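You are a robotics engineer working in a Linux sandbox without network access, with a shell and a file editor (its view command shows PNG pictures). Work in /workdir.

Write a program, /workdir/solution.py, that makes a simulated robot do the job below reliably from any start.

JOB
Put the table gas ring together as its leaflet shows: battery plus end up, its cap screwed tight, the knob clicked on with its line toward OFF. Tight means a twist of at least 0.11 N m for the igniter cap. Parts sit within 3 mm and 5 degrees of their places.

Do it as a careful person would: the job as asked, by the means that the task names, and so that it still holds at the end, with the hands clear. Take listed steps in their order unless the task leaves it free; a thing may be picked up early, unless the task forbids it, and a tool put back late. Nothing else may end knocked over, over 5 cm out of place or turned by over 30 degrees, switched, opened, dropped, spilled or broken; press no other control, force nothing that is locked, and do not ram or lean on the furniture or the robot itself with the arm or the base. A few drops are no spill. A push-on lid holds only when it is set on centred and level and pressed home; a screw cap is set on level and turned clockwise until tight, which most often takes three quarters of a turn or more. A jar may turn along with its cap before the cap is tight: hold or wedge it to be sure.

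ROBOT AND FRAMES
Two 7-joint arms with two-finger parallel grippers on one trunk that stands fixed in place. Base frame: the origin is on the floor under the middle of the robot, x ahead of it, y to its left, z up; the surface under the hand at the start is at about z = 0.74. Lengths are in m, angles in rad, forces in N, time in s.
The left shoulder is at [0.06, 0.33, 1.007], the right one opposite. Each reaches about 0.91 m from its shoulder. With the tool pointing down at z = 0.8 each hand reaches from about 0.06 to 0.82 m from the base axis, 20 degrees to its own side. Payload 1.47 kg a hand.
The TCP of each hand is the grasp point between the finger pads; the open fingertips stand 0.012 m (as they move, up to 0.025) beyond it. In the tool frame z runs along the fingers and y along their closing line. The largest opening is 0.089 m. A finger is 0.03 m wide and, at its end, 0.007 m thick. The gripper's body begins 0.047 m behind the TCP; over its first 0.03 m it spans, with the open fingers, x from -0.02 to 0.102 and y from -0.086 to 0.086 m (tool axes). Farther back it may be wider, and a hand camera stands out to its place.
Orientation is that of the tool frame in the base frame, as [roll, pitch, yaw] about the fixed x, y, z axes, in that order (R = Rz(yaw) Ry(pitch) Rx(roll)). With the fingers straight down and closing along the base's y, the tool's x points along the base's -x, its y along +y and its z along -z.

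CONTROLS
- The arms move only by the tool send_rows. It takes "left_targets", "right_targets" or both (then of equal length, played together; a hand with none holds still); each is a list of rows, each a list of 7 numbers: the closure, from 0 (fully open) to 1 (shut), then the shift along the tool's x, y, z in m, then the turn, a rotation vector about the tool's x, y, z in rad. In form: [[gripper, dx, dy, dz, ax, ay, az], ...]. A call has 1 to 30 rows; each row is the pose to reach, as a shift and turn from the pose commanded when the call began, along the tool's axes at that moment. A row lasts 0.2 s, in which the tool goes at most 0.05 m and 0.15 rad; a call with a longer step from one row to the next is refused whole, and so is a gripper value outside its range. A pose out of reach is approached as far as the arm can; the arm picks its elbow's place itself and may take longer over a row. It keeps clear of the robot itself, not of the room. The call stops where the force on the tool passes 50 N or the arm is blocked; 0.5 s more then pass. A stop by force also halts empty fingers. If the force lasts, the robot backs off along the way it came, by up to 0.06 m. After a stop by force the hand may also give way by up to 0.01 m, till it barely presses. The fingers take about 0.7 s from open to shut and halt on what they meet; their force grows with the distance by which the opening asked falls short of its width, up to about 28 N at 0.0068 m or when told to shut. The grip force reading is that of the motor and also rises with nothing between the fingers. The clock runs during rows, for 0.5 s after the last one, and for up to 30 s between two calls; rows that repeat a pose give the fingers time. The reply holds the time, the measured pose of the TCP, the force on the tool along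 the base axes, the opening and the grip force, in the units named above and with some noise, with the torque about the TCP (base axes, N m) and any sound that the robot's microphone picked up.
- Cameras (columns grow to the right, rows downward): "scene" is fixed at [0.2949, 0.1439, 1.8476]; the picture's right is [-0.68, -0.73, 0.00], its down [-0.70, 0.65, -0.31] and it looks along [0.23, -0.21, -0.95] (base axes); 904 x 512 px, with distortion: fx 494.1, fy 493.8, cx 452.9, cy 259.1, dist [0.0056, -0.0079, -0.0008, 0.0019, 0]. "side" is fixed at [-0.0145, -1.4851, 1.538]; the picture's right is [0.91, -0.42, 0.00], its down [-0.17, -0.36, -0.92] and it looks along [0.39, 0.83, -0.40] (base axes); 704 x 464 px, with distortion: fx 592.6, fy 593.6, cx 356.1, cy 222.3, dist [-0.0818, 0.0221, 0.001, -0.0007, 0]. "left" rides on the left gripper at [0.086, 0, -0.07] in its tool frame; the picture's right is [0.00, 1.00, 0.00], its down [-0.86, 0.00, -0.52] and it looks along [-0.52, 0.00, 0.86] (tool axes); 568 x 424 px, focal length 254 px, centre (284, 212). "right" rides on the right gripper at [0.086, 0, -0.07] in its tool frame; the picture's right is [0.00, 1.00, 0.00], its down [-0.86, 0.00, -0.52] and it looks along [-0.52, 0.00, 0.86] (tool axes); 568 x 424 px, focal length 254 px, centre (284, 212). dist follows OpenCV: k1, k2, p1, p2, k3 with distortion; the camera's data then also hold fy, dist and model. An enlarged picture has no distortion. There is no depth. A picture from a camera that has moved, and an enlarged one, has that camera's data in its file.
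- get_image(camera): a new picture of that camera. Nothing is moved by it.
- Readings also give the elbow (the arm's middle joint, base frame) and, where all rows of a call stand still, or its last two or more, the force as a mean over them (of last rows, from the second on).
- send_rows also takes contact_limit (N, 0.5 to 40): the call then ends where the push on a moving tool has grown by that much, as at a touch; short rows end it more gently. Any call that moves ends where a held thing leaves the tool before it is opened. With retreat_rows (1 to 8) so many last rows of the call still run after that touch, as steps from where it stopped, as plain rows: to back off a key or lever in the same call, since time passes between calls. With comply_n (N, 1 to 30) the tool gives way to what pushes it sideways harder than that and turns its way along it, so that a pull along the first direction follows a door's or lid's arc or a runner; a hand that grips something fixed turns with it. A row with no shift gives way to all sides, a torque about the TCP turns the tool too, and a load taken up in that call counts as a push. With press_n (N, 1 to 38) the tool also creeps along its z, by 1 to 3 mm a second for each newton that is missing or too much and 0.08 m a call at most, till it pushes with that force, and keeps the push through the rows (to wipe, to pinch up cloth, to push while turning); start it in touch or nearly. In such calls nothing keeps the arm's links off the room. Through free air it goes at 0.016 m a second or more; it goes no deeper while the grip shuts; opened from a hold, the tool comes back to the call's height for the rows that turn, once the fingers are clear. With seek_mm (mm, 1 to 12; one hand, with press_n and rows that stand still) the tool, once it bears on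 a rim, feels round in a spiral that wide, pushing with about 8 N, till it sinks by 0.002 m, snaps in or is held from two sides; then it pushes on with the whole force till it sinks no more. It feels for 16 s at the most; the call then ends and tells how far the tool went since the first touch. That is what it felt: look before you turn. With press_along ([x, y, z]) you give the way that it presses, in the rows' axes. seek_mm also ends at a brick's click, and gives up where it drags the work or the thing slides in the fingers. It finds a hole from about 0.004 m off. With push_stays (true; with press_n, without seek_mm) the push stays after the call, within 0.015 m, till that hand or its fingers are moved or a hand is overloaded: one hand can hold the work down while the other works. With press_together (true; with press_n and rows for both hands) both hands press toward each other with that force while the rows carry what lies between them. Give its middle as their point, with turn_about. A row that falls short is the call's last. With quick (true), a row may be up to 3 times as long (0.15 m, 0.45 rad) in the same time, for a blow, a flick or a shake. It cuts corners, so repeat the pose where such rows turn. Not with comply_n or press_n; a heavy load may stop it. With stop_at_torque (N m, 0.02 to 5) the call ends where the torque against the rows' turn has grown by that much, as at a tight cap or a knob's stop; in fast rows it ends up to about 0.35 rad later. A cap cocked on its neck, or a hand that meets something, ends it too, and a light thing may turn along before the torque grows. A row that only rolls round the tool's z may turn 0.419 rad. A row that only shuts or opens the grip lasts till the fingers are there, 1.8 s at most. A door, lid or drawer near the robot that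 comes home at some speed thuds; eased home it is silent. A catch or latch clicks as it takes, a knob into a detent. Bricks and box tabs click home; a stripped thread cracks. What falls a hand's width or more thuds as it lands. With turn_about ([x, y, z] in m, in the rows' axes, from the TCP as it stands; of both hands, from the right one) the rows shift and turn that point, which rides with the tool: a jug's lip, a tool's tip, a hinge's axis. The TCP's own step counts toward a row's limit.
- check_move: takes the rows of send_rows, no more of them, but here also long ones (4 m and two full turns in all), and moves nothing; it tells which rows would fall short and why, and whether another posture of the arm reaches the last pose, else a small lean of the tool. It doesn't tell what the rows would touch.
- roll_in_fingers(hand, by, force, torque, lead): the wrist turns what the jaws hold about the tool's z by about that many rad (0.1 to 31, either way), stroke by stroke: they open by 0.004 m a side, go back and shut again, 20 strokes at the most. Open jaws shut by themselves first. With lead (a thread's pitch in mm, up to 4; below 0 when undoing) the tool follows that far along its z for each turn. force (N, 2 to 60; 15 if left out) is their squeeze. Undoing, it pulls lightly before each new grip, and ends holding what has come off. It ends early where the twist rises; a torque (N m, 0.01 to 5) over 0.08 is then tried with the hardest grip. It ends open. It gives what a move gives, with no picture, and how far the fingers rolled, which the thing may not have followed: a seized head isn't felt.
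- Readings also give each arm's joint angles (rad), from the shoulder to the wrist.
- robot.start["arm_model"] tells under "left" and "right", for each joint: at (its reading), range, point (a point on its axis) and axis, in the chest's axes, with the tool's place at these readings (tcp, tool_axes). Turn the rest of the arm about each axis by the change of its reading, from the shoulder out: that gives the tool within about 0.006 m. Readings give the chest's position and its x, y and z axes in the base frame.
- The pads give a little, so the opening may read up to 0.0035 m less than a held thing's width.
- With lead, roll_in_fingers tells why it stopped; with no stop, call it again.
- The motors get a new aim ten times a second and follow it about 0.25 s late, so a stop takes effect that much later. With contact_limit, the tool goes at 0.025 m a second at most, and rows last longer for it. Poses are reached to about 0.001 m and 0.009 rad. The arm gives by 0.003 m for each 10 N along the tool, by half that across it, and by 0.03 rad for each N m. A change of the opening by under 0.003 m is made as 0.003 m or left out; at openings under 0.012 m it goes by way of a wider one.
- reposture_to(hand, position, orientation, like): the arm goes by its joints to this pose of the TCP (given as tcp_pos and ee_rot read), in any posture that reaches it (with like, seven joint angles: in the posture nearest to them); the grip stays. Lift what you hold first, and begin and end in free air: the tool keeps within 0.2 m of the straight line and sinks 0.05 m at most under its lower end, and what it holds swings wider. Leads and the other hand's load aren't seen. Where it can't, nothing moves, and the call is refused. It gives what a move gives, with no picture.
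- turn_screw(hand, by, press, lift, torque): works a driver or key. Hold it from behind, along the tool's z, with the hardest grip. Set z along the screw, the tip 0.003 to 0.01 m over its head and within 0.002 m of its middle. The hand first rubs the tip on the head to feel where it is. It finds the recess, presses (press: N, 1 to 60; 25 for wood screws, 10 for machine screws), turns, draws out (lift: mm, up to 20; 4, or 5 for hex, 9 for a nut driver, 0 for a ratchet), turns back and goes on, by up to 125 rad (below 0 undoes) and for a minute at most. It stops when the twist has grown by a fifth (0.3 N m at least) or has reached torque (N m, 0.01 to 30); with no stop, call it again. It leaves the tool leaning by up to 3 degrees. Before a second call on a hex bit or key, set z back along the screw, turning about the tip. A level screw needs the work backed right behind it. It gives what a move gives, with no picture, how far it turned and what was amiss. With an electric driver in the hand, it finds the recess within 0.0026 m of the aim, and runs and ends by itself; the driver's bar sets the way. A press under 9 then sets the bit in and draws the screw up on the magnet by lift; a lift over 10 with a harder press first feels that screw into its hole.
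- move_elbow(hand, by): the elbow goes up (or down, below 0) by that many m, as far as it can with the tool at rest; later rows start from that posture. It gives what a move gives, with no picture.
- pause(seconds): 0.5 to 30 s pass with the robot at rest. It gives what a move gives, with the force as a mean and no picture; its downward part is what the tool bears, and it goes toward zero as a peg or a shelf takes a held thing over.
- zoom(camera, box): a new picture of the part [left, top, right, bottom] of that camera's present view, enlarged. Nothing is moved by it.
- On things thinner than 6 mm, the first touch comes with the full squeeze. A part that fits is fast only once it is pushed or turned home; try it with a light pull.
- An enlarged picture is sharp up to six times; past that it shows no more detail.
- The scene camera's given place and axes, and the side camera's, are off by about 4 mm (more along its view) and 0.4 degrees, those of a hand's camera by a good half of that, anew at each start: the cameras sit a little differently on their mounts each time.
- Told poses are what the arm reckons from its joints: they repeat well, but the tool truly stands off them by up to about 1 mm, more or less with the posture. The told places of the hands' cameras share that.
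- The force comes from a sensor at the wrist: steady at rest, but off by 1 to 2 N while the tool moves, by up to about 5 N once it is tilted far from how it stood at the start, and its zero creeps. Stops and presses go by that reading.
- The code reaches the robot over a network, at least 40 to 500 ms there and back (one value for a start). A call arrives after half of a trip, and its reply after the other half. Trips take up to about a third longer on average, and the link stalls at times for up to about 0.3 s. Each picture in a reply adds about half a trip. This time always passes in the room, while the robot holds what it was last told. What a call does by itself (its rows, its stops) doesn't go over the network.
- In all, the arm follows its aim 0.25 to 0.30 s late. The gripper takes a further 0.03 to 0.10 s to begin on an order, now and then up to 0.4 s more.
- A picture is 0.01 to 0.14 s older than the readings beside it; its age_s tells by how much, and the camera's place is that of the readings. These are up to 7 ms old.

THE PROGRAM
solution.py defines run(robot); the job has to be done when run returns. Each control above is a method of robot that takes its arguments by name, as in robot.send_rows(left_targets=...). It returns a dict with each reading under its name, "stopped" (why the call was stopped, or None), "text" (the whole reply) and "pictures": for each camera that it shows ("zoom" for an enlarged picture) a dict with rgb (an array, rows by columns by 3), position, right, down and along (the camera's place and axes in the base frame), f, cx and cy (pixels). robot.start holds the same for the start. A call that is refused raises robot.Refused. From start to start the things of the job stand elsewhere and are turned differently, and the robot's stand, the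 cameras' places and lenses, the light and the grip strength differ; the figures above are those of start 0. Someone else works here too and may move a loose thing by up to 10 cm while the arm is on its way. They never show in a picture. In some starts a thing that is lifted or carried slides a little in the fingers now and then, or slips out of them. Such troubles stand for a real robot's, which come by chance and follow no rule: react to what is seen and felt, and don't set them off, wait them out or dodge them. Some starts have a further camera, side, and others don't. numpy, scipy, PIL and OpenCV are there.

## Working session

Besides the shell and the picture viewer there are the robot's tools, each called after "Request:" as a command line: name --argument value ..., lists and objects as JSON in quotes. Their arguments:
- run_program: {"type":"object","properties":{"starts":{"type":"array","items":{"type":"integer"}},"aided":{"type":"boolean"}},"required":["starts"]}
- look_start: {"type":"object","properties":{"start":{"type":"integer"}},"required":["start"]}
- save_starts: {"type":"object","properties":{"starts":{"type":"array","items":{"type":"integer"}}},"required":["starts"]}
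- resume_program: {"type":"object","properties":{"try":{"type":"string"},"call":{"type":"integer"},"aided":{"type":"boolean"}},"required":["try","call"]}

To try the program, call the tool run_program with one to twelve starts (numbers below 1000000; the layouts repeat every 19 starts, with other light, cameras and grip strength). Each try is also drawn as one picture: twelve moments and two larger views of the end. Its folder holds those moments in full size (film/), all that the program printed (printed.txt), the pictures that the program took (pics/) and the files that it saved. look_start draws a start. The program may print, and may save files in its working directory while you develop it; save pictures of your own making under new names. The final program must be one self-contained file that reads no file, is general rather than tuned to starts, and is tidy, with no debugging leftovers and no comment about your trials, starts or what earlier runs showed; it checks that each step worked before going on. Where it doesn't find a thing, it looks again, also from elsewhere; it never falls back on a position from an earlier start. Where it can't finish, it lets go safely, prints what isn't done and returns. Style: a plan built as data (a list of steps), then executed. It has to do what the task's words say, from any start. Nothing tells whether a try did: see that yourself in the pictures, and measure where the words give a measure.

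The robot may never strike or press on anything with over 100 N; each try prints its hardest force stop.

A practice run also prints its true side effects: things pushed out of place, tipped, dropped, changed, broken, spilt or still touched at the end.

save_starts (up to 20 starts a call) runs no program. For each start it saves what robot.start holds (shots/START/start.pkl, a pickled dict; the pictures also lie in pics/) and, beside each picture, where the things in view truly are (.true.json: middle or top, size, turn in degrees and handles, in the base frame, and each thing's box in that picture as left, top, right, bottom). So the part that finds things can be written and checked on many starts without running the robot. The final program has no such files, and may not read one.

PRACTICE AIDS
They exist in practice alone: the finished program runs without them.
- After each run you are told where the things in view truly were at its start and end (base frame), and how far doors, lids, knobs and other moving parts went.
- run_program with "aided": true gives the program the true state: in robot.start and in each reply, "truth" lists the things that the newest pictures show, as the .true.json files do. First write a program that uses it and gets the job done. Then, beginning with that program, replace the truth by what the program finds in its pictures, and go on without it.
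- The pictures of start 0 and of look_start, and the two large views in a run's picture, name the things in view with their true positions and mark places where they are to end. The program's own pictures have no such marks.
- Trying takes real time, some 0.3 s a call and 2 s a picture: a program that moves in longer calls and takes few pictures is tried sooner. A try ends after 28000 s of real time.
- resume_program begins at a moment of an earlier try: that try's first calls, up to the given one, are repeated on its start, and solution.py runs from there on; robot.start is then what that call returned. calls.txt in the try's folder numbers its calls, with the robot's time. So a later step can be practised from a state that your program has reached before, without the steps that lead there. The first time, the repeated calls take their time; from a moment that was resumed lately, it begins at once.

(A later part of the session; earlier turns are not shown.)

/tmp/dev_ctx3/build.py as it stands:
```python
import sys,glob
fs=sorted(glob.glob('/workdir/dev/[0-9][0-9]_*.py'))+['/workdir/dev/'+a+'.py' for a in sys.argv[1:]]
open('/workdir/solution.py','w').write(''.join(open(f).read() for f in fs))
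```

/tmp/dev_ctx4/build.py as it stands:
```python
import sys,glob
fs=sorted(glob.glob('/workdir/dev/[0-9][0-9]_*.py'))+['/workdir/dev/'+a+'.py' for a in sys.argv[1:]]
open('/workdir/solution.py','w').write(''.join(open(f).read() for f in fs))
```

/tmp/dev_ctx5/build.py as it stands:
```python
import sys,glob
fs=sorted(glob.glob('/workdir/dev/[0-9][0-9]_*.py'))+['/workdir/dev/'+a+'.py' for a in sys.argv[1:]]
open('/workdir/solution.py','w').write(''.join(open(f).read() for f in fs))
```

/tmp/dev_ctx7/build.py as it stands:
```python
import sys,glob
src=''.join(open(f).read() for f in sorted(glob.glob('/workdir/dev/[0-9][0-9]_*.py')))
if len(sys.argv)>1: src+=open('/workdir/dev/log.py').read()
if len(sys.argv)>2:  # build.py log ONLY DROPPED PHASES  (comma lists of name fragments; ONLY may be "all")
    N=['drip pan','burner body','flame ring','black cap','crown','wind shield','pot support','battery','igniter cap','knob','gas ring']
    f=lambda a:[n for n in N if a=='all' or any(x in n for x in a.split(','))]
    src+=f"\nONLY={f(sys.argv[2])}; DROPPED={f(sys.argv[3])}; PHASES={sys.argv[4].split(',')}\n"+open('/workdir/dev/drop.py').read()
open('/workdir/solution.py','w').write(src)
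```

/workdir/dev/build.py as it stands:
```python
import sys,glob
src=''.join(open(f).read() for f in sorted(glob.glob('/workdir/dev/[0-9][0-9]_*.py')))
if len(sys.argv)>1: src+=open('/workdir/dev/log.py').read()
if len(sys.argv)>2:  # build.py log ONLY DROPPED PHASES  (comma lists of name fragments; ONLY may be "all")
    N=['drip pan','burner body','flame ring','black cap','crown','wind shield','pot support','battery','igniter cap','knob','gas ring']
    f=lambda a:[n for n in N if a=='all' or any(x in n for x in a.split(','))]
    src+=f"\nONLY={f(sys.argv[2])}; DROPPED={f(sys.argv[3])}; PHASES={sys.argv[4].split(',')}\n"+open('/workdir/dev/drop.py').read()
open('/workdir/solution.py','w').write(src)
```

```bash
cd /workdir && sed -n 1000,1500p solution.py
```

```text
            swung = midway[:, 2, 3] - (straight[1:, 2, 3] + straight[:-1, 2, 3]) / 2
            if arrived.all() and abs(swung).max() < 0.025:
                yield [start, *(via for via in vias if abs(via - ends).max(axis=1).min() > 0.01), end]


def roundabout_way(start, end, free):
    """Grows a tree of free moves from either end till the two meet; gives the shortened way, or None."""
    trees, scatter = ([[start]], [[end]]), np.random.default_rng(0)
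    for k in range(900):
        wish = start + scatter.uniform() * (end - start) + scatter.normal(0, 0.55, 7)
        branch = min(trees[k % 2], key=lambda branch: np.linalg.norm(branch[-1] - wish))
        step = branch[-1] + unit(wish - branch[-1]) * scatter.uniform(0.1, 0.6)
        if not free(branch[-1], step):
            continue
        trees[k % 2].append(branch + [step])
        opposite = min(trees[1 - k % 2], key=lambda branch: np.linalg.norm(branch[-1] - step))
        if free(step, opposite[-1]):
            rest, way = (branch + [step] + opposite[::-1])[::1 - 2 * (k % 2)], []
            while len(rest) > 1:
                way.append(rest[0])
                rest = rest[next((n for n in range(len(rest) - 1, 1, -1) if free(rest[0], rest[n])), 1):]
            return way + rest
    return None


def route(chain, start, target, joints, load, relief, other):
    """Poses and postures by which the arm gets to a target with its load of points, or None."""
    def gaps(postures):
        """By how much more than their margins the load clears the things and the wall, and the arm clears all."""
        tools = chain.forward(postures)[0]
        points = carry_all(tools, load)
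        return np.c_[relief.headroom(points, Relief.NEAR) - 6 * MM, relief.from_wall(points) - 0.015,
                     arm_room(chain, postures, relief, other) - 0.015], tools[:, 2, 3]

    def free(a, b):
        """Whether this move keeps the margins, or at least comes no nearer than the arm is at the route's ends."""
        along, heights = gaps(np.linspace(a, b, int(abs(b - a).max() / 0.03) + 3))
        least = np.minimum(at_ends.min(axis=0) - 2 * MM, 0)
        least[0] = min([0] + [gap[0] - MM for gap, end in zip(at_ends, (start, joints)) if end is a or end is b])
        sinks = heights.min() <= heights[[0, -1]].min() - 0.04
        return (along > least).all() and not sinks and chain.slack(b[None])[0] > 0.03

    at_ends = gaps(np.array([start, joints]))[0]
    way = next((way for way in straight_ways(chain, start, joints) if all(map(free, way, way[1:]))), None)
    way = way or roundabout_way(start, joints, free)
    return way and [(chain.forward(via[None])[0][0], via) for via in way[1:-1]] + [(target, joints)]


# ---------------------------------------------------------------- choosing grips

Grip = namedtuple("Grip", "tool width cost")
APPROACH, RELEASE = 0.014, 0.009  # how much wider than a part the fingers stand as they come to it and leave it
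SPINS = np.array([pose(axes=turn(UP * a)) for a in np.radians(np.arange(0, 360, 15))])


def pointing_down(yaw, pitch):
    """Tool axes with the fingers down; at yaw 0 the camera is on the robot's side, and pitch leans them away."""
    return turn(UP * yaw) @ np.diag([-1.0, 1, -1]) @ turn(-Y_AXIS * pitch)


def level_spin(at):
    """The same pose of a round part, spun about its own axis till its y lies level."""
    if abs(at[2, 2]) > 0.995:
        return at
    return at @ pose(axes=turn(UP * np.arctan2(at[2, 1], at[2, 0])))


def variants(kind, at):
    """All the poses in which the part looks the same."""
    return level_spin(at) @ SPINS if kind.round else at[None]


def grips(kind, grounds, seated):
    """Tool poses in the part's frame that hold it well and keep the pads off these grounds (a way up and a level)."""
    sideways, depth = (a.ravel() * MM for a in np.meshgrid(np.arange(-12, 12.1, 1.0), np.arange(1, 30, 0.25)))
    result = []
    for spot in kind.pinches:
        centre = spot.points.mean(axis=0)
        floors = [(UP, spot.floor)] * seated + [(up, level + 2 * MM) for up, level in grounds]
        tip = fingertip(spot.width)
        corners = np.array([(x * PAD_HALF, y * (spot.width / 2 + 7 * MM), tip) for x in (-1, 1) for y in (-1, 1)])
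        for pitch in np.radians(np.arange(-180, 180, 15)):
            lean = spot.frame @ pose((centre[0], 0, centre[1]), turn(Y_AXIS * (pitch + np.pi)))
            shifts = np.c_[-sideways, np.zeros_like(depth), depth - tip]
            covered = (spot.points - centre) @ turn(Y_AXIS * (pitch + np.pi))[::2, ::2]
            inside = np.minimum(PAD_HALF - abs(covered[:, 0] + sideways[:, None]), depth[:, None] - covered[:, 1])
            merit = ramp(inside, 0, 4 * MM).mean(axis=1) - 8 * abs(sideways) - 3 * depth
            reach = carry(lean, shifts[:, None] + corners)
            for up, floor in floors:
                merit[(reach @ up).min(axis=1) < floor] = -1
            if merit.max() > 0.1:
                tool = lean @ pose(shifts[merit.argmax()])
                result += [Grip(tool @ SPINS[flip], spot.width, spot.cost + 2 * (1 - merit.max())) for flip in (0, 12)]
    return result


def tilt_cost(tools, lean):
    """What it costs to have the fingers point other than straight down; their closing line has to be about level."""
    tilt = np.arccos(np.clip(-tools[:, 2, 2], -1, 1))
    return np.where((tilt < lean) & (abs(tools[:, 2, 1]) < 0.3), tilt + tilt ** 2, np.inf)


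def fit_cost(tools, gap, relief):
    """What it costs for the gripper to stand at these poses with this opening; infinite where it doesn't fit."""
    points = carry_all(tools, gripper_skin(gap))
    tight, near, wide = (relief.headroom(points, margin) < 0.7 * MM
                         for margin in (Relief.TIGHT, Relief.NEAR, Relief.WIDE))
    return np.where(tight | (relief.from_wall(points) < 0.015), np.inf, 0.8 * near + 0.3 * wide)


def rough_grips(part, relief):
    """The best grips between any two opposite sides of the part, as it lies among its neighbours."""
    step = max(2 * MM, part.shape.radius / 15)
    points, found = carry(part.at, skin(part.shape, step)) - part.middle, []
    facing = heading(part.at[:3, np.argmin(abs(part.at[2, :3]))])
    for yaw, pitch in product(facing + np.radians(np.arange(0, 360, 15)), (-0.45, 0, 0.45)):
        axes = pointing_down(yaw, pitch)
        x, y, z = (points @ axes).T
        deepest = min(z.max() - 2 * MM - PAD_HALF * abs(np.tan(pitch)) / 2, z.min() + 0.045)
        sides = np.arange(x.min() - 0.008, x.max() + 0.008, step)
        for side, tip in product(sides, deepest - step * np.arange(0, 6, 1.5)):
            inside = np.minimum(PAD_HALF - abs(x - side), tip - z)
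            sure, perhaps = inside > 2.5 * MM, inside > -1.5 * MM
            if not sure.any() or np.ptp(y[perhaps]) > min(np.ptp(y[sure]) + 1.2 * MM, 0.072):
                continue
            low, high = y[sure].min(), y[sure].max()
            touches = np.array([points[sure & (abs(y - end) < 0.5 * MM)].mean(axis=0) for end in (low, high)])
            if np.linalg.norm((touches[1] - touches[0]) @ axes[:, ::2]) < 0.15 * (high - low) + MM:
                tool = pose(part.middle + axes @ (side, (low + high) / 2, tip - fingertip(high - low)), axes)
                cost = 40 * np.linalg.norm(touches.mean(axis=0)[:2]) + ramp(inside[sure].max(), 7 * MM, 3 * MM)
                found.append((cost + abs(pitch) + fit_cost(tool[None], high - low + APPROACH, relief)[0],
                              Grip(inverse(part.at) @ tool, high - low, cost)))
    return [grip for cost, grip in sorted(found, key=lambda entry: entry[0])[:40] if cost < np.inf]


# ---------------------------------------------------------------- what is on the table

GOOD = 0.33  # the least share of a thing's edges that the pictures have to show
FREELY = np.array([3 * MM, 3 * MM, 3 * MM, 0.06, 0.06, 0.06])
HOUSING_MIDDLE, HOUSING_HALF = np.array([0, -30, 20]) * MM, np.array([90, 125, 29]) * MM
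YELLOW_ENDED = ("battery", "igniter cap")
IN_SLOT = pose(axes=turn(-0.045 * Y_AXIS))  # a pot support leans toward its arm


def spun(thing, angle):
    """The thing turned about the vertical through its middle."""
    return thing.moved(pose(thing.middle, turn(UP * angle)) @ shifted(thing.at, -thing.middle))


def heights_of(thing):
    return carry(thing.at, thing.shape.points)[:, 2]


def settled(part):
    """The part laid flat on the table or the gas ring where it nearly lies so, and at any rate not in the table."""
    kind, lowest = KINDS[part.name], heights_of(part).min()
    at = level_spin(part.at) if kind.round else part.at
    up = max(kind.ups, key=lambda up: up @ at[2, :3])
    level = min((TABLE_Z, TABLE_Z + PLATE_Z * MM), key=lambda level: abs(level - lowest))
    if up @ at[2, :3] > 0.993 and abs(level - lowest) < 6 * MM:
        part = part.moved(pose(part.middle, turn(np.cross(at[:3, :3] @ up, UP))) @ shifted(at, -part.middle))
        return part.moved(shifted(part.at, UP * (level - heights_of(part).min())))
    return part.moved(shifted(part.at, UP * max(TABLE_Z - lowest, 0)))


def is_spinless(thing):
    """Whether the thing looks the same however it is turned about the vertical."""
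    return thing.name in KINDS and KINDS[thing.name].round and abs(thing.at[2, 2]) > 0.995


def overlap(a, b):
    """Whether two things stand in one another's place."""
    points, others = (carry(thing.at, skin(thing.shape, 4 * MM)) for thing in (a, b))
    return np.mean(cKDTree(others).query(points, distance_upper_bound=4 * MM)[0] < 1) > 0.15


def lies_at(part, at):
    """Whether the part has this pose, as nearly as a seat holds it."""
    angle = np.linalg.norm(twist_between(part.at, at)[3:])
    if KINDS[part.name].round:
        angle = np.arccos(np.clip(part.at[:3, 2] @ at[:3, 2], -1, 1))
    return np.linalg.norm(part.at[:3, 3] - at[:3, 3]) < 2.8 * MM and angle < 0.08


def near_or_far(thing, views, others, near, far, frame=None, sags=(0,)):
    """The match close to where the thing is expected, unless one farther off or lower by a sag is clearly better."""
    close = match(thing, views, others, near, frame)
    wide = max((match(thing.moved(shifted(thing.at, -sag * UP)), views, others, far, frame) for sag in sags),
               key=lambda found: found.score)
    if wide.score < 1.15 * close.score + 0.02:
        return close
    return match(wide.thing, views, others, far / 3, frame)


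class Bench:
    """The gas ring, the parts that are in it, the loose things round it and the room that they leave."""

    def __init__(self, views):
        self.front, self.back, self.wall = Survey(views, [], Grid(6 * MM)).table_edges()
        self.stove, self.loose, self.fitted = None, [], []
        self.find_stove(views)
        self.map_clutter(views)

    @property
    def things(self):
        return [self.stove] + self.fitted + self.loose

    def others(self, thing):
        return [other for other in self.things if other is not thing]

    def relief(self, without=None, plus=()):
        return Relief(self.clutter, self.others(without) + list(plus), (self.front, self.back, self.wall))

    def on_top(self, grid, margin):
        return ((grid.x > self.front + margin) & (grid.x < self.back - margin))[:, None] & (grid.y < self.wall - margin)

    def free_seats(self, name):
        taken = [part.at[:3, 3] for part in self.fitted if part.name == name]
        return [at for at in (self.stove.at @ seat for seat in KINDS[name].seats)
                if all(np.linalg.norm(place - at[:3, 3]) >= 0.02 for place in taken)]

    def missing(self):
        """The names of the parts that are neither in their seats nor known to lie about."""
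        return [name for name in KINDS
                for _ in range(len(self.free_seats(name)) - sum(thing.name == name for thing in self.loose))]

    def plausibility(self, found, views):
        """Low for a match that is far off, rests on few edges, lies within the gas ring or has the wrong end yellow."""
        thing = found.thing
        inside = abs(carry(inverse(self.stove.at) @ thing.at, thing.shape.points) - HOUSING_MIDDLE) < HOUSING_HALF
        far = ramp(np.linalg.norm(thing.middle - self.stove.middle), 0.55, 0.75)
        factor = (1 - 0.4 * far) * ramp(found.seen, 10, 70) * (not inside.all(axis=1).any())
        if thing.name in YELLOW_ENDED and factor * found.score > GOOD / 2:
            wrong = np.concatenate([view.miscoloured(thing, self.things) for view in views])
            factor *= 1.1 - wrong.sum() / max(len(wrong), 1)
        return factor

    def best(self, guesses, views, spread):
        """The guesses, each laid onto the pictures of the hands' cameras, best first."""
        close, found = [view for view in views if view.mount is not None], []
        for guess in guesses:
            entry = match(guess, close, [] if guess.shape is STOVE else self.things, spread)
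            factor = 1 if guess.shape is STOVE else self.plausibility(entry, close)
            found.append(entry._replace(score=entry.score * factor))
        return sorted(found, key=lambda entry: -entry.score)

    def find_stove(self, views):
        survey = Survey(views, [], Grid(6 * MM))
        guesses = [Thing(STOVE, at, "gas ring") for at in
                   survey.candidates(STOVE, rests_of(STOVE, [UP], [48]), 4, self.on_top(survey.grid, 0.05))]
        guesses += [spun(guess, np.pi) for guess in guesses] + [self.stove] * bool(self.stove)
        found = self.best(guesses, views, on_table(6 * MM, 0.06))
        if not found or found[0].score < GOOD:
            raise Trouble("the gas ring is not in sight")
        self.move_stove(self.best([found[0].thing], views, on_table(2 * MM, 0.01))[0].thing.at)

    def move_stove(self, at):
        """Sets the gas ring, with all that is in it, level on the table under this pose of it."""
        top = carry(at, (0, 0, PLATE_Z * MM))
        at = pose((*top[:2], TABLE_Z), turn(UP * heading(at[:3, 0])))
        self.fitted = [part.moved(at @ inverse(self.stove.at) @ part.at) for part in self.fitted]
        self.stove = Thing(STOVE, at, "gas ring")

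    def register(self, view, in_front=()):
        """Corrects the camera's place by the gas ring in its picture; tells whether that shows."""
        spread = [2 * MM] * 3 + [0.004] * 3 if view.mount is not None else [6 * MM] * 3 + [0.007] * 3
        found = match(self.stove, [view], self.loose + list(in_front), spread, view.eye, self.fitted)
        if found.score < 0.75 * GOOD or found.seen < 25:
            return False
        view.eye = self.stove.at @ inverse(found.thing.at) @ view.eye
        return True

    def review(self, view, part):
        """Sets the part to where this picture shows it, and checks that the things round it are still there."""
        found = match(part, [view], self.others(part), on_table(4 * MM, 0 if is_spinless(part) else 0.08))
        if found.score < 0.8 * GOOD:
            raise Trouble(f"the {part.name} is not where it was")
        part.at = found.thing.at
        for other in self.loose:
            if other.name in KINDS and other is not part and np.linalg.norm(other.middle - part.middle) < 0.2:
                _, score, seen = match(other, [view], self.others(other), on_table(3 * MM, 0.05))
                if seen > 40 and score < 0.4 * GOOD:
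                    raise Trouble(f"the {other.name} is not where it was")

    def map_clutter(self, views):
        for view in views:
            if view.mount is None:
                self.register(view)
        survey = Survey(views, self.things, Grid(4 * MM))
        known = cv2.dilate(survey.grid.heights(self.things), np.ones((9, 9), np.uint8)) > 0
        heights = survey.clutter(self.on_top(survey.grid, 0.015) & ~known)
        self.clutter = cv2.resize(heights, Relief.GRID.shape[::-1], interpolation=cv2.INTER_NEAREST)
        self.clutter[np.ix_(Relief.GRID.x < 0.15, abs(Relief.GRID.y) < 0.42)] = 0.28  # the robot's own trunk

    def search(self, survey, name, shape, rests, count):
        """Places on the table where the pictures show this shape in one of these rests, best first."""
        guesses = [Thing(shape, at, name) for at in survey.candidates(shape, rests, count, self.on_top(survey.grid, 0))]
        guesses += [spun(guess, np.pi) for guess in guesses if not is_spinless(guess)]
        return self.best(guesses, survey.views, on_table(3 * MM, 0.15))

    def search_sides(self, survey, name, ups):
        """Places where the pictures show this part lying on the table with one of these sides up."""
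        kind, found = KINDS[name], []
        for up in ups:
            yaws = 1 if kind.round and abs(up[2]) == 1 else 12 if kind.shape.radius < 0.04 else 36
            found += self.search(survey, name, kind.shape, rests_of(kind.shape, [up], [yaws]), 8 if yaws == 1 else 12)
        return found

    def search_fallen(self, views, name, spot):
        """Poses near the spot in which the pictures show this part lying on anything, in any way."""
        kind = KINDS[name]
        half = 0.17 + kind.shape.radius
        survey = Survey(views, self.things, Grid(4 * MM, spot[:2] - half, spot[:2] + half), see_over=True)
        guesses = [Thing(kind.shape, at, name) for at in survey.landings(kind.shape, attitudes_of(kind), 16)]
        guesses += [Thing(kind.shape, shifted(at, UP * height), name) for at in self.free_seats(name)
                    for height in np.arange(0, kind.entry, 7) * MM if np.linalg.norm(at[:2, 3] - spot[:2]) < half]
        found = self.best(guesses, views, FREELY * (1, 1, 1, 2, 2, 2))
        return self.best([entry.thing for entry in found[:4]], views, FREELY / 2)

    def admit(self, found, least=GOOD):
        """Takes the best of these matches for the missing parts, as far as they don't stand in each other's place."""
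        for thing, score, _ in sorted(found, key=lambda entry: -entry.score):
            parts = [other for other in self.loose if other.name in KINDS]
            if thing.name in self.missing() and score > least and not any(overlap(thing, other) for other in parts):
                if any(lies_at(thing, at) for at in self.free_seats(thing.name)):
                    self.fitted.append(thing)
                else:
                    self.loose.append(settled(thing))

    def find_block(self, survey, earlier):
        """Finds the drying block, by the pot supports in it or where it was; gives matches for those in its slots."""
        rests = [pose(SLOTS[0][2, 3] * UP, turn(UP * yaw)) @ IN_SLOT for yaw in np.radians(np.arange(0, 360, 10))]
        standing = self.search(survey, "pot support", SUPPORT, rests, 12) if "pot support" in self.missing() else []
        standing = [entry for entry in standing if entry.score > 0.7 * GOOD]

        def stands_at(entry, at):
            return np.linalg.norm(twist_between(entry.thing.at, at) * (1, 1, 1, 0, 0, 0.05)) < 0.015

        def tenants(block):
            return [next((entry for entry in standing if stands_at(entry, at)), None) for at in block.at @ SLOTS]

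        def votes(block):
            return sum(entry.score for entry in tenants(block) if entry)

        def centred(block):
            pairs = [(entry.thing.at, slot) for entry, slot in zip(tenants(block), SLOTS) if entry]
            axes = turn(UP * heading(sum(at[:3, 0] for at, _ in pairs)))
            return block.moved(pose(np.mean([at[:3, 3] - axes @ slot[:3, 3] for at, slot in pairs], axis=0), axes))

        guesses = [Thing(BLOCK, entry.thing.at @ inverse(slot @ IN_SLOT), "block")
                   for entry in standing for slot in SLOTS]
        guesses = earlier + [centred(block) for block in sorted(guesses, key=votes)[-12:]]
        found = max(self.best(guesses, survey.views, on_table(MM, 0.02)),
                    key=lambda entry: 1.5 * entry.score + votes(entry.thing), default=None)
        if found is None or found.score + votes(found.thing) < 0.3 * GOOD:
            return []
        self.loose.append(found.thing)
        slots = [Thing(SUPPORT, at @ IN_SLOT, "pot support") for at in found.thing.at @ SLOTS]
        return self.best(slots, survey.views, on_table(2 * MM, 0.03))

    def take_stock(self, views, fallen=None, spot=None):
        """Finds the gas ring, the holders and the parts anew; the part named may have fallen near the spot."""
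        close, earlier, self.loose = [view for view in views if view.mount is not None], self.loose, []
        self.find_stove(views)
        survey = Survey(close, self.things, Grid(3 * MM))
        found = self.best([thing for thing in earlier if thing.name in KINDS], close, FREELY / 2)
        for name in set(self.missing()) - {"pot support"}:
            found += self.search_sides(survey, name, KINDS[name].ups[:1])
        self.admit([entry for entry in found if entry.thing.name not in (fallen, "pot support")])
        slots = self.find_block(survey, [thing for thing in earlier if thing.name == "block"])
        self.admit(slots[:self.missing().count("pot support") - (fallen == "pot support")], 0.8 * GOOD)
        for name in sorted(set(self.missing()), key=lambda name: (name != fallen, name)):
            guesses = [entry for entry in found + slots if entry.thing.name == name]
            guesses += self.search_sides(Survey(close, self.things, Grid(3 * MM)), name, KINDS[name].ups)
            last_places = [thing.middle for thing in earlier if thing.name == name][:1]
            for place in [spot] * (name == fallen) + last_places + [self.stove.middle]:
                if name in self.missing():
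                    self.admit(guesses + self.search_fallen(close, name, place))
        survey = Survey(close, self.things, Grid(3 * MM))
        stands = self.search(survey, "cell stand", CELL_STAND, rests_of(CELL_STAND, [UP], [12]), 12)
        self.loose += [stand.thing for stand in stands[:1] if stand.score > 0.8 * GOOD]
        self.map_clutter(views)


# ---------------------------------------------------------------- moving about and looking

# How each hand's camera looks the table over: aimed so far from its front edge and from its left end, along this line.
DOWN, LEFTWARD, RIGHTWARD = -UP, unit([0, 0.8, -1]), unit([0, -0.8, -1])
OUTLOOKS = {"left": [(0.15, 0.16, DOWN), (0.42, 0.18, DOWN), (0.42, 0.45, DOWN), (0.15, 0.42, DOWN),
                     (0.15, 0.2, LEFTWARD), (0.15, 0.58, RIGHTWARD)],
            "right": [(0.15, 0.92, DOWN), (0.42, 0.92, DOWN), (0.45, 0.7, DOWN), (0.15, 0.68, DOWN),
                      (0.15, 0.42, LEFTWARD), (0.15, 0.8, RIGHTWARD)]}


class Robot:
    """Both arms, and the bench as they know it."""

    def __init__(self, robot):
        readings = dict(robot.start)
        self.robot, self.hands = robot, [Hand(robot, side, readings) for side in ("left", "right")]
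        overview = View(robot.start["pictures"]["scene"])
        self.scene_tone = overview.tone
        self.bench = Bench([hand.first_view for hand in self.hands] + [overview])
        self.rests = {hand: self.resting_place(hand) for hand in self.hands}

    def partner(self, hand):
        return self.hands[hand is self.hands[0]]

    def partner_balls(self, hand, resting=False):
        """Balls that cover the other arm, with room for it to go down with what it holds."""
        other = self.partner(hand)
        centres, radii, _ = arm_balls(other.chain, (self.rests[other][1] if resting else other.joints)[None])
        if other.held and not resting:
            return np.vstack([centres[0], centres[0] - 0.05 * UP]), np.tile(radii, 2)
        return centres[0], radii

    def resting_place(self, hand):
        """A pose and posture out of the other arm's way."""
        places = [(x, hand.chain.side * y, 1.13) for x in (0.3, 0.34, 0.38) for y in (0.45, 0.35, 0.28, 0.22, 0.16)]
        targets = np.array([pose(place, pointing_down(yaw, 0)) for place in places for yaw in (1.2, 2.2, 4.2)])
        relief = self.bench.relief()
        joints, cost = stances(hand.chain, targets, np.zeros(len(targets)), relief, self.partner_balls(hand))
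        best = np.argmin(cost - 6 * abs(targets[:, 1, 3]) + 3 * targets[:, 0, 3] + 2 * abs(joints[:, 2]))
        return targets[best], joints[best]

    def way(self, hand, target, joints):
        load, other = gripper_skin(hand.gap), self.partner(hand)
        if hand.held:
            load = np.vstack([load, carry(hand.held.at, skin(hand.held.shape, 8 * MM))])
        relief = self.bench.relief(plus=[other.load] if other.held else [])
        return route(hand.chain, hand.joints, target, joints, load, relief, self.partner_balls(hand))

    def follow(self, hand, way):
        if way is None:
            raise Trouble(f"the {hand.side} hand has no free way")
        for at, posture in way:
            stopped = hand.swing(at, posture)
            if stopped:
                raise Trouble(f"the {hand.side} hand was stopped: {stopped}")

    def go(self, hand, target, joints):
        self.follow(hand, self.way(hand, target, joints))

    def park(self, hand):
        if hand.post != "rest":
            self.go(hand, *self.rests[hand])
            hand.post = "rest"

    def turn_camera(self, hand, point, distances, dislike):
        """Takes the hand to where its camera sees the point, if it can; `dislike` rates the lines of sight."""
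        relief, (centres, radii) = self.bench.relief(), self.partner_balls(hand)
        sight = CAMERA[:3, :3] @ unit([0, -0.18, 1])
        targets = np.array([pose(point - axes @ (sight * distance + CAMERA[:3, 3]), axes) for distance in distances
                            for axes in (pointing_down(yaw, pitch) for yaw in np.arange(0, 6.2, 0.35)
                                         for pitch in (-0.25, 0, 0.3, 0.55, 0.8))])
        lines = point + (carry_all(targets, CAMERA[None, :3, 3]) - point) * np.linspace(0.2, 1, 40)[:, None]
        opaque = len(Chain.BALLS) + 2
        passing = np.linalg.norm(lines[:, 6:, None] - centres[:opaque], axis=3) - radii[:opaque]
        in_sight = (relief.headroom(lines, Relief.TIGHT) > 0) & (passing.min(axis=(1, 2)) > 0)
        targets = targets[in_sight & (relief.headroom(carry_all(targets, gripper_skin(hand.gap)), Relief.WIDE) > 0.03)]
        if len(targets):
            joints, cost = stances(hand.chain, targets, np.zeros(len(targets)), relief, (centres, radii))
            cost = cost + dislike(targets[:, :3, :3] @ sight) + 0.25 * abs(joints - hand.joints).max(axis=1)
            for best in np.argsort(cost)[:min(4, np.sum(cost < np.inf))]:
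                way = self.way(hand, targets[best], joints[best])
                if way:
                    self.follow(hand, way)
                    return True
        return False

    def look_round(self, point, radius, phase=0.0):
        """Pictures of a place from four sides."""
        hand, views = self.hands[int(point[1] < 0)], []
        self.park(self.partner(hand))
        for side in phase + np.radians([45, 135, 225, 315]):
            wanted = turn(UP * side) @ unit([1, 0, -1.2])
            if self.turn_camera(hand, point, (0.3, 0.38), lambda rays: 4 * np.linalg.norm(rays - wanted, axis=1)):
                views.append(hand.look(point + radius * np.vstack([np.eye(3), -np.eye(3)])))
        return views

    def look_over(self, hand, side_step):
        """Pictures from above of the hand's half of the table."""
        bench, views = self.bench, []
        self.park(self.partner(hand))
        for ahead, aside, line in OUTLOOKS[hand.side]:
            point = np.array([bench.front + ahead + side_step, bench.wall - aside - side_step, TABLE_Z])
            if self.turn_camera(hand, point, (0.4,), lambda rays: 6 * (1 - rays @ line)):
                hand.open_to(WIDEST)
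                views.append(hand.look())
        return views

    def true_up(self, hand, views):
        """Corrects how the hand's camera is turned on its mount, by the gas ring in its pictures."""
        stove, turns, weights = self.bench.stove, [np.zeros(3)], [50]
        for view in views:
            found = match(stove, [view], [], [0.3 * MM] * 3 + [0.006] * 3, view.tool)
            turns.append(turn_vector((inverse(view.tool) @ stove.at @ inverse(found.thing.at) @ view.tool)[:3, :3]))
            weights.append(found.seen * (found.score > GOOD))
        hand.mount = pose(axes=turn(np.average(turns, axis=0, weights=weights))) @ hand.mount
        for view in views:
            view.eye, view.mount = view.tool @ hand.mount, hand.mount
```

```bash
cd /workdir && sed -n 1500,2030p solution.py
```

```text
            view.eye, view.mount = view.tool @ hand.mount, hand.mount

    def survey(self, attempt, fallen=None, spot=None):
        """Looks over the table and round the spot where a part may have fallen; from elsewhere if one is missing."""
        views = []
        for look in (2 * attempt, 2 * attempt + 1):
            halves = [self.look_over(hand, (0, -0.06, 0.04, -0.03, 0.07)[look % 5]) for hand in self.hands]
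            views += halves[0] + halves[1]
            if look == 0:
                self.bench.find_stove(views)
                for hand, half in zip(self.hands, halves):
                    self.true_up(hand, half)
            if fallen:
                views += self.look_round(np.r_[spot[:2], TABLE_Z + 0.06], 0.15, 0.6 * look)
            overview = View(self.robot.get_image(camera="scene")["pictures"]["scene"], self.scene_tone)
            self.bench.take_stock(views + [overview], fallen, spot)
            if not self.bench.missing():
                return


# ---------------------------------------------------------------- choosing hands, grips and resting places

Goal = namedtuple("Goal", "poses entry seated final")  # where a part is to go: all the poses that would do
Access = namedtuple("Access", "cost tool joints rise")
Leg = namedtuple("Leg", "cost hand part grip take goal")
NO_ACCESS, NO_LEG = Access(np.inf, None, None, 0), Leg(np.inf, None, None, None, None, None)


def cheapest(legs):
    return min(legs, key=lambda leg: leg.cost, default=NO_LEG)


class Chooser(Robot):
    """Works out how a part gets from where it is to where it belongs."""

    def access(self, hand, tools, gap, rise, relief, travel=0.0, lean=1.1):
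        """The best of these tool poses for the hand to come down to."""
        cost = tilt_cost(tools, lean)
        tools, cost = tools[cost < np.inf], cost[cost < np.inf]
        if len(tools):
            cost = cost + fit_cost(tools, gap, relief)
            tools, cost = tools[cost < np.inf], cost[cost < np.inf]
        if not len(tools):
            return NO_ACCESS
        other = self.partner_balls(hand, True)
        joints, stance_cost = stances(hand.chain, tools, np.full(len(tools), rise), relief, other)
        cost = cost + stance_cost + travel * abs(joints - hand.joints).max(axis=1)
        best = cost.argmin()
        return Access(cost[best], tools[best], joints[best], rise)

    def legs(self, part, goals, relief, holds=None):
        """For each goal, the best way to take the part there in one grip; the goals have the same side up."""
        kind, best = KINDS[part.name], [NO_LEG] * len(goals)
        if not goals:
            return best
        sources = variants(kind, part.at)
        rise = max(0.045, TABLE_Z + 0.115 - heights_of(part).max())
        grounds = [(at[2, :3], level - at[2, 3])
                   for at, level in ((sources[0], heights_of(part).min()), (goals[0].poses[0], TABLE_Z))]
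        for grip in grips(kind, grounds, goals[0].seated) if holds is None else holds:
            for hand in self.hands:
                take = self.access(hand, sources @ grip.tool, grip.width + APPROACH, rise, relief, 0.03)
                for k, goal in enumerate(goals):
                    cost = grip.cost + take.cost
                    if cost < best[k].cost:
                        tools = goal.poses @ grip.tool
                        cost += self.access(hand, tools, grip.width + RELEASE, goal.entry + 0.035, relief).cost
                    if cost < best[k].cost:
                        best[k] = Leg(cost, hand, part, grip, take, goal)
        return best

    def seats(self, name):
        """The goals at which such a part is still lacking."""
        kind = KINDS[name]
        return [Goal(variants(kind, at), kind.entry * MM, True, True) for at in self.bench.free_seats(name)]

    def free_spots(self, radius, relief, count):
        """Bare places on the table, the roomiest and handiest first."""
        grid = Relief.GRID
        bare = (relief.maps[Relief.TIGHT] < TABLE_Z + 2 * MM) & self.bench.on_top(grid, 0.02)
        room = cv2.distanceTransform(bare.astype(np.uint8), cv2.DIST_L2, 5) * grid.cell - radius
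        remote = np.hypot(grid.x[:, None] - 0.45, 0.5 * grid.y)
        merit = np.where(room > 0.01, 3 * np.minimum(room, 0.06) - remote, -np.inf)
        spots = []
        while len(spots) < count and merit.max() > -np.inf:
            i, j = np.unravel_index(merit.argmax(), merit.shape)
            spots.append(np.array([grid.x[i], grid.y[j], TABLE_Z]))
            merit[np.hypot(grid.x[:, None] - grid.x[i], grid.y - grid.y[j]) < 0.1] = -np.inf
        return spots

    def on_bare_table(self, kind, up, relief, lift=0.0):
        """Goals at which such a part lies in the open with this side up, or hangs just over that place."""
        upright = kind.round and abs(up[2]) == 1
        rests = rests_of(kind.shape, [up], [1 if upright else 8], lift)
        return [Goal(variants(kind, shifted(rest, spot))[:None if upright else 1], 0.0, False, False)
                for spot in self.free_spots(kind.shape.radius, relief, 4 if upright else 2) for rest in rests]

    def way_stations(self, part, relief):
        """Places where the part can be set down to be gripped anew, in groups that have the same side up."""
        kind = KINDS[part.name]
        if part.name == "pot support":
            yield [seat._replace(final=False) for seat in self.seats(part.name)
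                   if np.linalg.norm(seat.poses[0][:3, 3] - part.at[:3, 3]) > 0.02]
        else:
            yield self.on_bare_table(kind, UP, relief)
        for lift in (0.0, 8 * MM) if part.at[2, 2] < -0.5 else (0.0,):
            yield from (self.on_bare_table(kind, up, relief, lift) for up in kind.ups
                        if abs(up[2]) < 0.9 or part.name == "pot support")

    def detour(self, part, seats, relief, stops):
        """The first leg, at the cost of all, of a way to one of these seats with so many stops at the most."""
        best = cheapest(self.legs(part, seats, relief))
        if stops == 0 or best.cost < np.inf:
            return best
        for stations in self.way_stations(part, relief):
            for leg in sorted(self.legs(part, stations, relief), key=lambda leg: leg.cost):
                if leg.cost + 3 * (stops - 1) < best.cost:
                    cost = leg.cost + self.detour(part.moved(leg.goal.poses[0]), seats, relief, stops - 1).cost
                    best = cheapest([best, leg._replace(cost=cost)])
            if best.cost < np.inf:
                break
        return best

    def choose(self, name):
        """The next leg for a part of this name: a fallen pot support first, else to the seat hardest to reach."""
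        parts, seats = [thing for thing in self.bench.loose if thing.name == name], self.seats(name)
        if not parts:
            raise Trouble(f"the {name} is not in sight")
        reliefs = {part: self.bench.relief(part) for part in parts}
        fallen = [part for part in parts if len(parts) > 1 and part.at[2, 2] < 0.9]
        leg = cheapest(self.detour(part, seats, reliefs[part], 1) for part in fallen)
        if leg.cost < np.inf:
            return leg
        options = zip(*(self.legs(part, seats, reliefs[part]) for part in parts))
        seat, leg = max(zip(seats, map(cheapest, options)), key=lambda pair: pair[1].cost)
        for stops in (1, 2):
            if leg.cost == np.inf:
                leg = cheapest(self.detour(part, [seat], reliefs[part], stops) for part in parts)
        return leg

    def way_out(self, part):
        """A leg that only takes the part into the open, the way up that it is."""
        relief, part.at = self.bench.relief(part), variants(KINDS[part.name], part.at)[0]
        places = [shifted(part.at, np.r_[(spot - part.middle)[:2], TABLE_Z - heights_of(part).min()])
                  for spot in self.free_spots(part.shape.radius + 0.015, self.bench.relief(), 3)]
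        goals = [Goal(np.array([spun(part.moved(at), yaw).at for yaw in np.arange(0, 6.2, 0.8)]), 0.0, False, False)
                 for at in places]
        return cheapest(self.legs(part, goals, relief) + self.legs(part, goals, relief, rough_grips(part, relief)))


# ---------------------------------------------------------------- taking parts up and setting them down

TOUCH = 5.0  # N
# How far a held part may sit from where it was last seen: as it was gripped, and after it has slid.
AS_GRIPPED = np.array([0.6 * MM, 0.4 * MM, 0.6 * MM, 0.008, 0.01, 0.006])
SLID = np.array([5 * MM, 0.5 * MM, 7 * MM, 0.02, 0.15, 0.015])
SAGS = (0, 8 * MM, 16 * MM)
# What is gripped across its middle stays centred and square to the pads.
BETWEEN_PADS = np.array([1, 0.1, 1, 0.05, 1, 0.05])


def surroundings(thing, margin):
    """Points that frame the thing with a margin."""
    return np.vstack([carry(thing.at, thing.shape.points), thing.middle + np.vstack([np.eye(3), -np.eye(3)]) * margin])


class Handler(Chooser):
    """Takes parts up and sets them down, looking before each move and checking after it."""

    def __init__(self, robot):
        super().__init__(robot)
        self.worker = None  # the hand that last went for a part

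    def reach_for(self, hand, part, grip, take):
        """Brings the open fingers down round the part, aiming by a picture from above it."""
        self.park(self.partner(hand))
        self.worker = hand
        self.go(hand, shifted(take.tool, UP * take.rise), take.joints)
        hand.open_to(grip.width + APPROACH)
        part.at = take.tool @ inverse(grip.tool)
        self.bench.review(hand.look(), part)
        tool = part.at @ grip.tool
        hand.glide(shifted(tool, UP * take.rise))
        if hand.glide(tool, contact_limit=TOUCH) and hand.aim[2, 3] > tool[2, 3] + 1.5 * MM:
            raise Trouble(f"the fingers met something on their way to the {part.name}")

    def shut_on(self, hand, part, grip):
        hand.open_to(0)
        if not max(grip.width - 5 * MM, 0.5 * MM) < hand.gap < grip.width + 3 * MM:
            raise Trouble(f"the fingers missed the {part.name}")

    def pick(self, hand, part, grip, take):
        """Grips the part and draws it up, along its own axis if it stands in something."""
        self.reach_for(hand, part, grip, take)
        self.shut_on(hand, part, grip)
        self.bench.loose.remove(part)
        hand.held, hand.held_gap = part.moved(inverse(hand.aim) @ part.at), hand.gap
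        axis = part.at[:3, 2] if part.at[2, 2] > 0.99 else UP
        if hand.glide(shifted(hand.aim, axis * 0.025), pace=0.008) or hand.rise(take.rise - 0.025):
            raise Trouble(f"the {part.name} is caught")

    def access_with_load(self, hand, goal):
        return self.access(hand, goal.poses @ inverse(hand.held.at), hand.held_gap + RELEASE, goal.entry + 0.035,
                           self.bench.relief(), 0.15, 1.25)

    def bring(self, hand, goal):
        """Carries the held part to above its goal; tells the pose that it is to have there."""
        over = self.access_with_load(hand, goal)
        if over.cost == np.inf:
            raise Trouble(f"the {hand.held.name} can't be set down as it is held")
        self.go(hand, shifted(over.tool, UP * over.rise), over.joints)
        return over.tool @ hand.held.at

    def post_watcher(self, hand, target):
        """Has the other hand look at the seat from the side."""
        point = target[:3, 3] + UP * (KINDS[hand.held.name].entry + 8) * MM
        own_sight = unit(point - carry(hand.aim, CAMERA[:3, 3]))

        def dislike(rays):
            if hand.held.name == "pot support":
                return 6 * (1 - abs(rays @ target[:3, 1]))
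            return 2 * abs(rays @ own_sight) + 1.5 * ramp(abs(rays @ hand.aim[:3, 1]), 0.35, 0.8) - 2 * rays[:, 2]

        watcher = self.partner(hand)
        watcher.open_to(WIDEST)
        if self.turn_camera(watcher, point, (0.28, 0.35, 0.44), dislike):
            watcher.post = "watch"

    def observe(self, hand, part):
        """Pictures of the part by the hand and by its watcher, each placed by the gas ring in it."""
        views, watcher = [hand.look(surroundings(part, 0.1))], self.partner(hand)
        if not self.bench.register(views[0], [part]):
            raise Trouble("the gas ring is not where it was")
        if watcher.post == "watch":
            view = watcher.look(surroundings(part.moved(shifted(part.at, -0.02 * UP)), 0.09))
            if self.bench.register(view, [part, hand.gripper]):
                views.append(view)
        return views

    def measure_held(self, hand, target):
        """Measures how the part sits between the fingers; tells where its seat is as the arm reckons."""
        views = self.observe(hand, hand.load)
        tool, play = views[0].tool, BETWEEN_PADS if abs(hand.held.middle[1]) < 0.03 else 1
        found = near_or_far(hand.held.moved(tool @ hand.held.at), views, self.bench.things + [hand.gripper],
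                            AS_GRIPPED * play, SLID * play, tool, SAGS)
        if found.score < 0.6 * GOOD:
            raise Trouble(f"the {hand.held.name} sits askew in the fingers")
        hand.held = found.thing.moved(inverse(tool) @ found.thing.at)
        return pose(carry(hand.measured() @ inverse(tool), target[:3, 3]), target[:3, :3])

    def line_up(self, hand, target, height):
        """Steers the held part to this height over its seat; tells where that is as the arm reckons."""
        for _ in range(4):
            seat = self.measure_held(hand, target)
            wanted = shifted(seat, UP * height)
            off = twist_between(hand.aim @ hand.held.at, wanted)
            if np.linalg.norm(off * (1, 1, 0.5, 0.05, 0.05, 0.05)) < 1.5 * MM:
                break
            if hand.glide(wanted @ inverse(hand.held.at), pace=0.008, contact_limit=TOUCH):
                raise Trouble(f"the {hand.held.name} met something over its seat")
        return seat

    def lower(self, hand, target, force=TOUCH):
        """Lets the held part down until it bears on something; tells how far it still is above the target."""
        hand.glide(shifted(target, UP * -force * 0.5 * MM) @ inverse(hand.held.at), pace=0.003, contact_limit=force)
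        return hand.load.at[2, 3] - target[2, 3]

    def feel_in(self, hand):
        """Searches for the opening by touch, and pushes the part in."""
        hand.glide(hand.aim, rest=2, press_n=8, seek_mm=3, press_along=(-hand.aim[2, :3]).tolist())
        hand.aim = hand.measured()

    def set_in(self, hand, goal):
        """Puts the held part into its seat, without letting go; tells its pose there."""
        target = self.bring(hand, goal)
        self.post_watcher(hand, target)
        entered = max(2.5 * MM, goal.entry - 6 * MM)
        for attempt in range(4):
            seat = self.line_up(hand, target, goal.entry + 6 * MM)
            lacking = self.lower(hand, seat)
            if lacking > entered and attempt % 2:
                self.feel_in(hand)
            elif 3 * MM < lacking < entered:
                self.lower(hand, seat, 12)
            seat = self.measure_held(hand, target)
            off = hand.load.at[:3, 3] - seat[:3, 3]
            if np.hypot(*off[:2]) < 4.5 * MM and off[2] < (entered if attempt > 1 else min(entered, 4 * MM)):
                return target
            hand.rise(goal.entry + 10 * MM - off[2], pace=0.005)
        raise Trouble(f"the {hand.held.name} doesn't go into its seat")

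    def open_and_rise(self, hand):
        hand.open_to(hand.gap + RELEASE)
        hand.rise(0.05, pace=0.01)

    def let_go(self, hand, at):
        """Leaves the held part, which is then taken to lie loose at this pose."""
        part, hand.held = hand.held.moved(at), None
        self.bench.loose.append(part)
        self.open_and_rise(hand)
        return part

    def set_down(self, hand, goal):
        target = self.bring(hand, goal)
        self.lower(hand, target)
        self.let_go(hand, target)

    def confirm(self, hand, part):
        """Checks in pictures that a part lies at the pose that it is taken to have; tells where it lies."""
        bench = self.bench
        group = bench.loose if part in bench.loose else bench.fitted
        group.remove(part)
        views = self.observe(hand, part)
        spread = FREELY * (1, 1, 1, 1, 1, not KINDS[part.name].round)
        found = near_or_far(part, views, bench.things + [hand.gripper], spread / 4, spread)
        if found.score < 0.75 * GOOD or not lies_at(found.thing, part.at):
            bench.loose.append(found.thing)
            raise Trouble(f"the {part.name} doesn't lie as it should")
        bench.fitted.append(found.thing)

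    def put_aside(self, hand):
        """Sets the held part down on a bare place, on a side that it can lie on, or else the way up that it is."""
        kind, relief = KINDS[hand.held.name], self.bench.relief()
        spots = self.free_spots(kind.shape.radius + 0.015, relief, 3) or self.free_spots(0, relief, 1)
        for up in kind.ups + [hand.load.at[2, :3]]:
            rests = rests_of(kind.shape, [up], [1 if kind.round and abs(up[2]) == 1 else 12])
            poses = [at for rest in rests for spot in spots for at in variants(kind, shifted(rest, spot))]
            goal = Goal(np.array(poses), 0.015, False, False)
            if self.access_with_load(hand, goal).cost < np.inf:
                return self.set_down(hand, goal)
        raise Trouble(f"there is no place for the {hand.held.name}")

    def take_hold(self, name):
        """Brings a hand's open fingers straight down round a part in its seat; tells the hand, part and grip."""
        kind, part = KINDS[name], next(thing for thing in self.bench.fitted if thing.name == name)
        part.at = self.bench.stove.at @ kind.seats[0]
        relief, poses = self.bench.relief(part), variants(kind, part.at)
        options = [(self.access(hand, poses @ grip.tool, grip.width + APPROACH, 0.05, relief, 0.1), hand, grip)
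                   for grip in grips(kind, [], True) if grip.tool[2, 2] < -0.999 for hand in self.hands]
        costs = [take.cost + grip.cost + 0.5 * (hand is not self.worker) for take, hand, grip in options]
        take, hand, grip = options[np.argmin(costs)]
        if take.cost == np.inf:
            raise Trouble(f"no hand gets at the {name}")
        self.reach_for(hand, part, grip, take)
        return hand, part, grip


# ---------------------------------------------------------------- the steps of the job

TIGHT = 0.18  # N m
THREAD_PITCH = 1.6  # mm a turn
LEAST_TURN = 4.5  # rad; a cap that sticks sooner is cocked


class Fitter(Handler):
    """Carries out the steps of the plan."""

    def __init__(self, robot):
        super().__init__(robot)
        self.turned, self.fast = 0.0, set()

    def fit(self, name):
        """Takes a part to its seat, setting it down on the way if it has to be gripped anew."""
        for _ in range(4):
            cost, hand, part, grip, take, goal = self.choose(name)
            if cost == np.inf:
                break
            self.pick(hand, part, grip, take)
            if not goal.seated:
                self.set_down(hand, goal)
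                continue
            part = self.let_go(hand, self.set_in(hand, goal))
            if goal.final:
                self.fast.discard(name)
                return self.confirm(hand, part)
        self.make_room(name)

    def make_room(self, name):
        """Takes a part that is hemmed in into the open, or else the nearest of the parts round it."""
        def distance(thing):
            return min(np.linalg.norm(thing.middle - part.middle) for part in self.bench.loose if part.name == name)

        near = [thing for thing in self.bench.loose
                if thing.name in KINDS and distance(thing) < thing.shape.radius + 0.07]
        for thing in sorted(near, key=distance):
            if thing.name != "pot support" or thing.at[2, 2] < 0.9:
                cost, hand, part, grip, take, goal = self.way_out(thing)
                if cost < np.inf:
                    self.pick(hand, part, grip, take)
                    self.set_down(hand, goal)
                    raise Trouble(f"the {part.name} had to be taken into the open first")
        raise Trouble(f"no hand gets at the {name}")

    def screw_tight(self, name):
        """Turns the cap clockwise until the twist is there; one that sticks too soon is turned back first."""
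        hand = self.take_hold(name)[0]
        for _ in range(3):
            stopped = hand.roll(16, TIGHT, THREAD_PITCH)
            self.turned += abs(hand.readings["fingers rolled"])
            if stopped and "torque asked for" in stopped:
                if self.turned > LEAST_TURN:
                    self.fast.add(name)
                    break
                hand.roll(-self.turned - 1.5, 2 * TIGHT, -THREAD_PITCH)
                self.turned = 0.0
            elif stopped:
                break
        self.open_and_rise(hand)
        if name not in self.fast:
            raise Trouble(f"the {name} doesn't get tight")

    def click_on(self, name):
        """Presses the knob home, harder each time till it snaps; failing that, a light pull has to show it fast."""
        hand, part, grip = self.take_hold(name)
        self.shut_on(hand, part, grip)
        for force in (20, 30, 40):
            hand.glide(shifted(hand.aim, -0.04 * UP), pace=0.002, contact_limit=force)
            if "snap" in hand.readings["text"]:
                self.fast.add(name)
                break
        else:
            height = hand.measured()[2, 3]
            hand.rise(6 * MM, pace=0.0005, contact_limit=3)
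            if hand.measured()[2, 3] < height + 2.5 * MM:
                self.fast.add(name)
        self.open_and_rise(hand)
        if name not in self.fast:
            raise Trouble(f"the {name} doesn't click on")

    def inspect(self, name):
        """Looks at the gas ring from all sides for parts that have been pushed out of their seats."""
        bench = self.bench
        views = [view for view in self.look_round(bench.stove.middle + 0.05 * UP, 0.14) if bench.register(view)]
        for part in list(bench.fitted):
            if part.name in ("crown", "pot support"):
                found = near_or_far(part, views, bench.others(part), FREELY / 4, FREELY)
                if found.seen > 40 and (found.score < 0.5 * GOOD or not lies_at(found.thing, part.at)):
                    bench.fitted.remove(part)
                    bench.loose.append(found.thing)
                    raise Trouble(f"the {part.name} has left its seat")
        self.fast.add(name)

    def is_done(self, step):
        if step.action is Fitter.fit:
            return sum(part.name == step.part for part in self.bench.fitted) >= step.count
        return step.part in self.fast

    def withdraw(self):
        """Gets the working hand empty and up; tells the place that it was over."""
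        hand = self.worker
        if hand is None or hand.post:
            return None
        if hand.held:
            try:
                hand.rise(0.04, pace=0.008, contact_limit=2 * TOUCH)
                self.park(self.partner(hand))
                self.put_aside(hand)
            except Trouble as trouble:
                print(f"setting a part aside: {trouble}")
        if hand.held:
            hand.glide(shifted(hand.aim, (TABLE_Z - hand.aim[2, 3]) * UP), pace=0.005, contact_limit=TOUCH)
            self.let_go(hand, hand.load.at)
        elif hand.aim[2, 3] < TABLE_Z + 0.2:
            self.open_and_rise(hand)
        self.worker = None
        return hand.aim[:3, 3]

    def clear_off(self):
        for hand in sorted(self.hands, key=lambda hand: hand.post is None):
            self.park(hand)


Step = namedtuple("Step", "action part count words")
PLAN = [
    Step(Fitter.fit, "drip pan", 1, "lay the drip pan round the jet"),
    Step(Fitter.fit, "burner body", 1, "set the burner body on the jet"),
    Step(Fitter.fit, "flame ring", 1, "set the flame ring on the burner body"),
    Step(Fitter.fit, "black cap", 1, "set the black cap on the flame ring"),
    Step(Fitter.fit, "crown", 1, "set the crown in the black cap"),
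    Step(Fitter.fit, "wind shield", 1, "stand the wind shield in the drip pan"),
    *[Step(Fitter.fit, "pot support", count, f"stand pot support {count} in a socket, arm inward")
      for count in (1, 2, 3, 4)],
    Step(Fitter.fit, "battery", 1, "put the battery in, plus end up"),
    Step(Fitter.fit, "igniter cap", 1, "set the igniter cap on"),
    Step(Fitter.screw_tight, "igniter cap", 1, "screw the igniter cap tight"),
    Step(Fitter.fit, "knob", 1, "set the knob on its shaft, line toward OFF"),
    Step(Fitter.click_on, "knob", 1, "click the knob on"),
    Step(Fitter.inspect, "gas ring", 1, "look the gas ring over"),
]
TRIES_PER_STEP = 6


def execute(fitter, plan):
    """Works through the plan; after any trouble it empties the hands, looks at everything anew and goes on."""
    troubles, step, spot = dict.fromkeys(plan, 0), None, None
    while max(troubles.values()) < TRIES_PER_STEP:
        try:
            place = fitter.withdraw()
            spot = spot if place is None else place
            fallen = step.part if step and step.action is Fitter.fit and spot is not None else None
            fitter.survey(sum(troubles.values()), fallen, spot)
            for step in plan:
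                if not fitter.is_done(step):
                    step.action(fitter, step.part)
            return
        except Trouble as trouble:
            troubles[step or plan[0]] += 1
            print(f"{(step or plan[0]).words}: {trouble}")


def run(robot):
    try:
        fitter = Fitter(robot)
    except Trouble as trouble:
        print(f"not done: anything, as {trouble}")
        return
    execute(fitter, PLAN)
    for finish in (fitter.withdraw, fitter.clear_off):
        try:
            finish()
        except Trouble as trouble:
            print(f"clearing off: {trouble}")
    undone = [step.words for step in PLAN if not fitter.is_done(step)]
    print("not done: " + "; ".join(undone) if undone else "the gas ring is put together")
```

```bash
cd /workdir && python3 dev/build.py && python3 -c "import ast;ast.parse(open('solution.py').read())" && grep -n "open(\|pickle\|truth" solution.py; md5sum solution.py
```

```text
86ed6a53c053a8cc2fcc78fd91f648ec  solution.py
```

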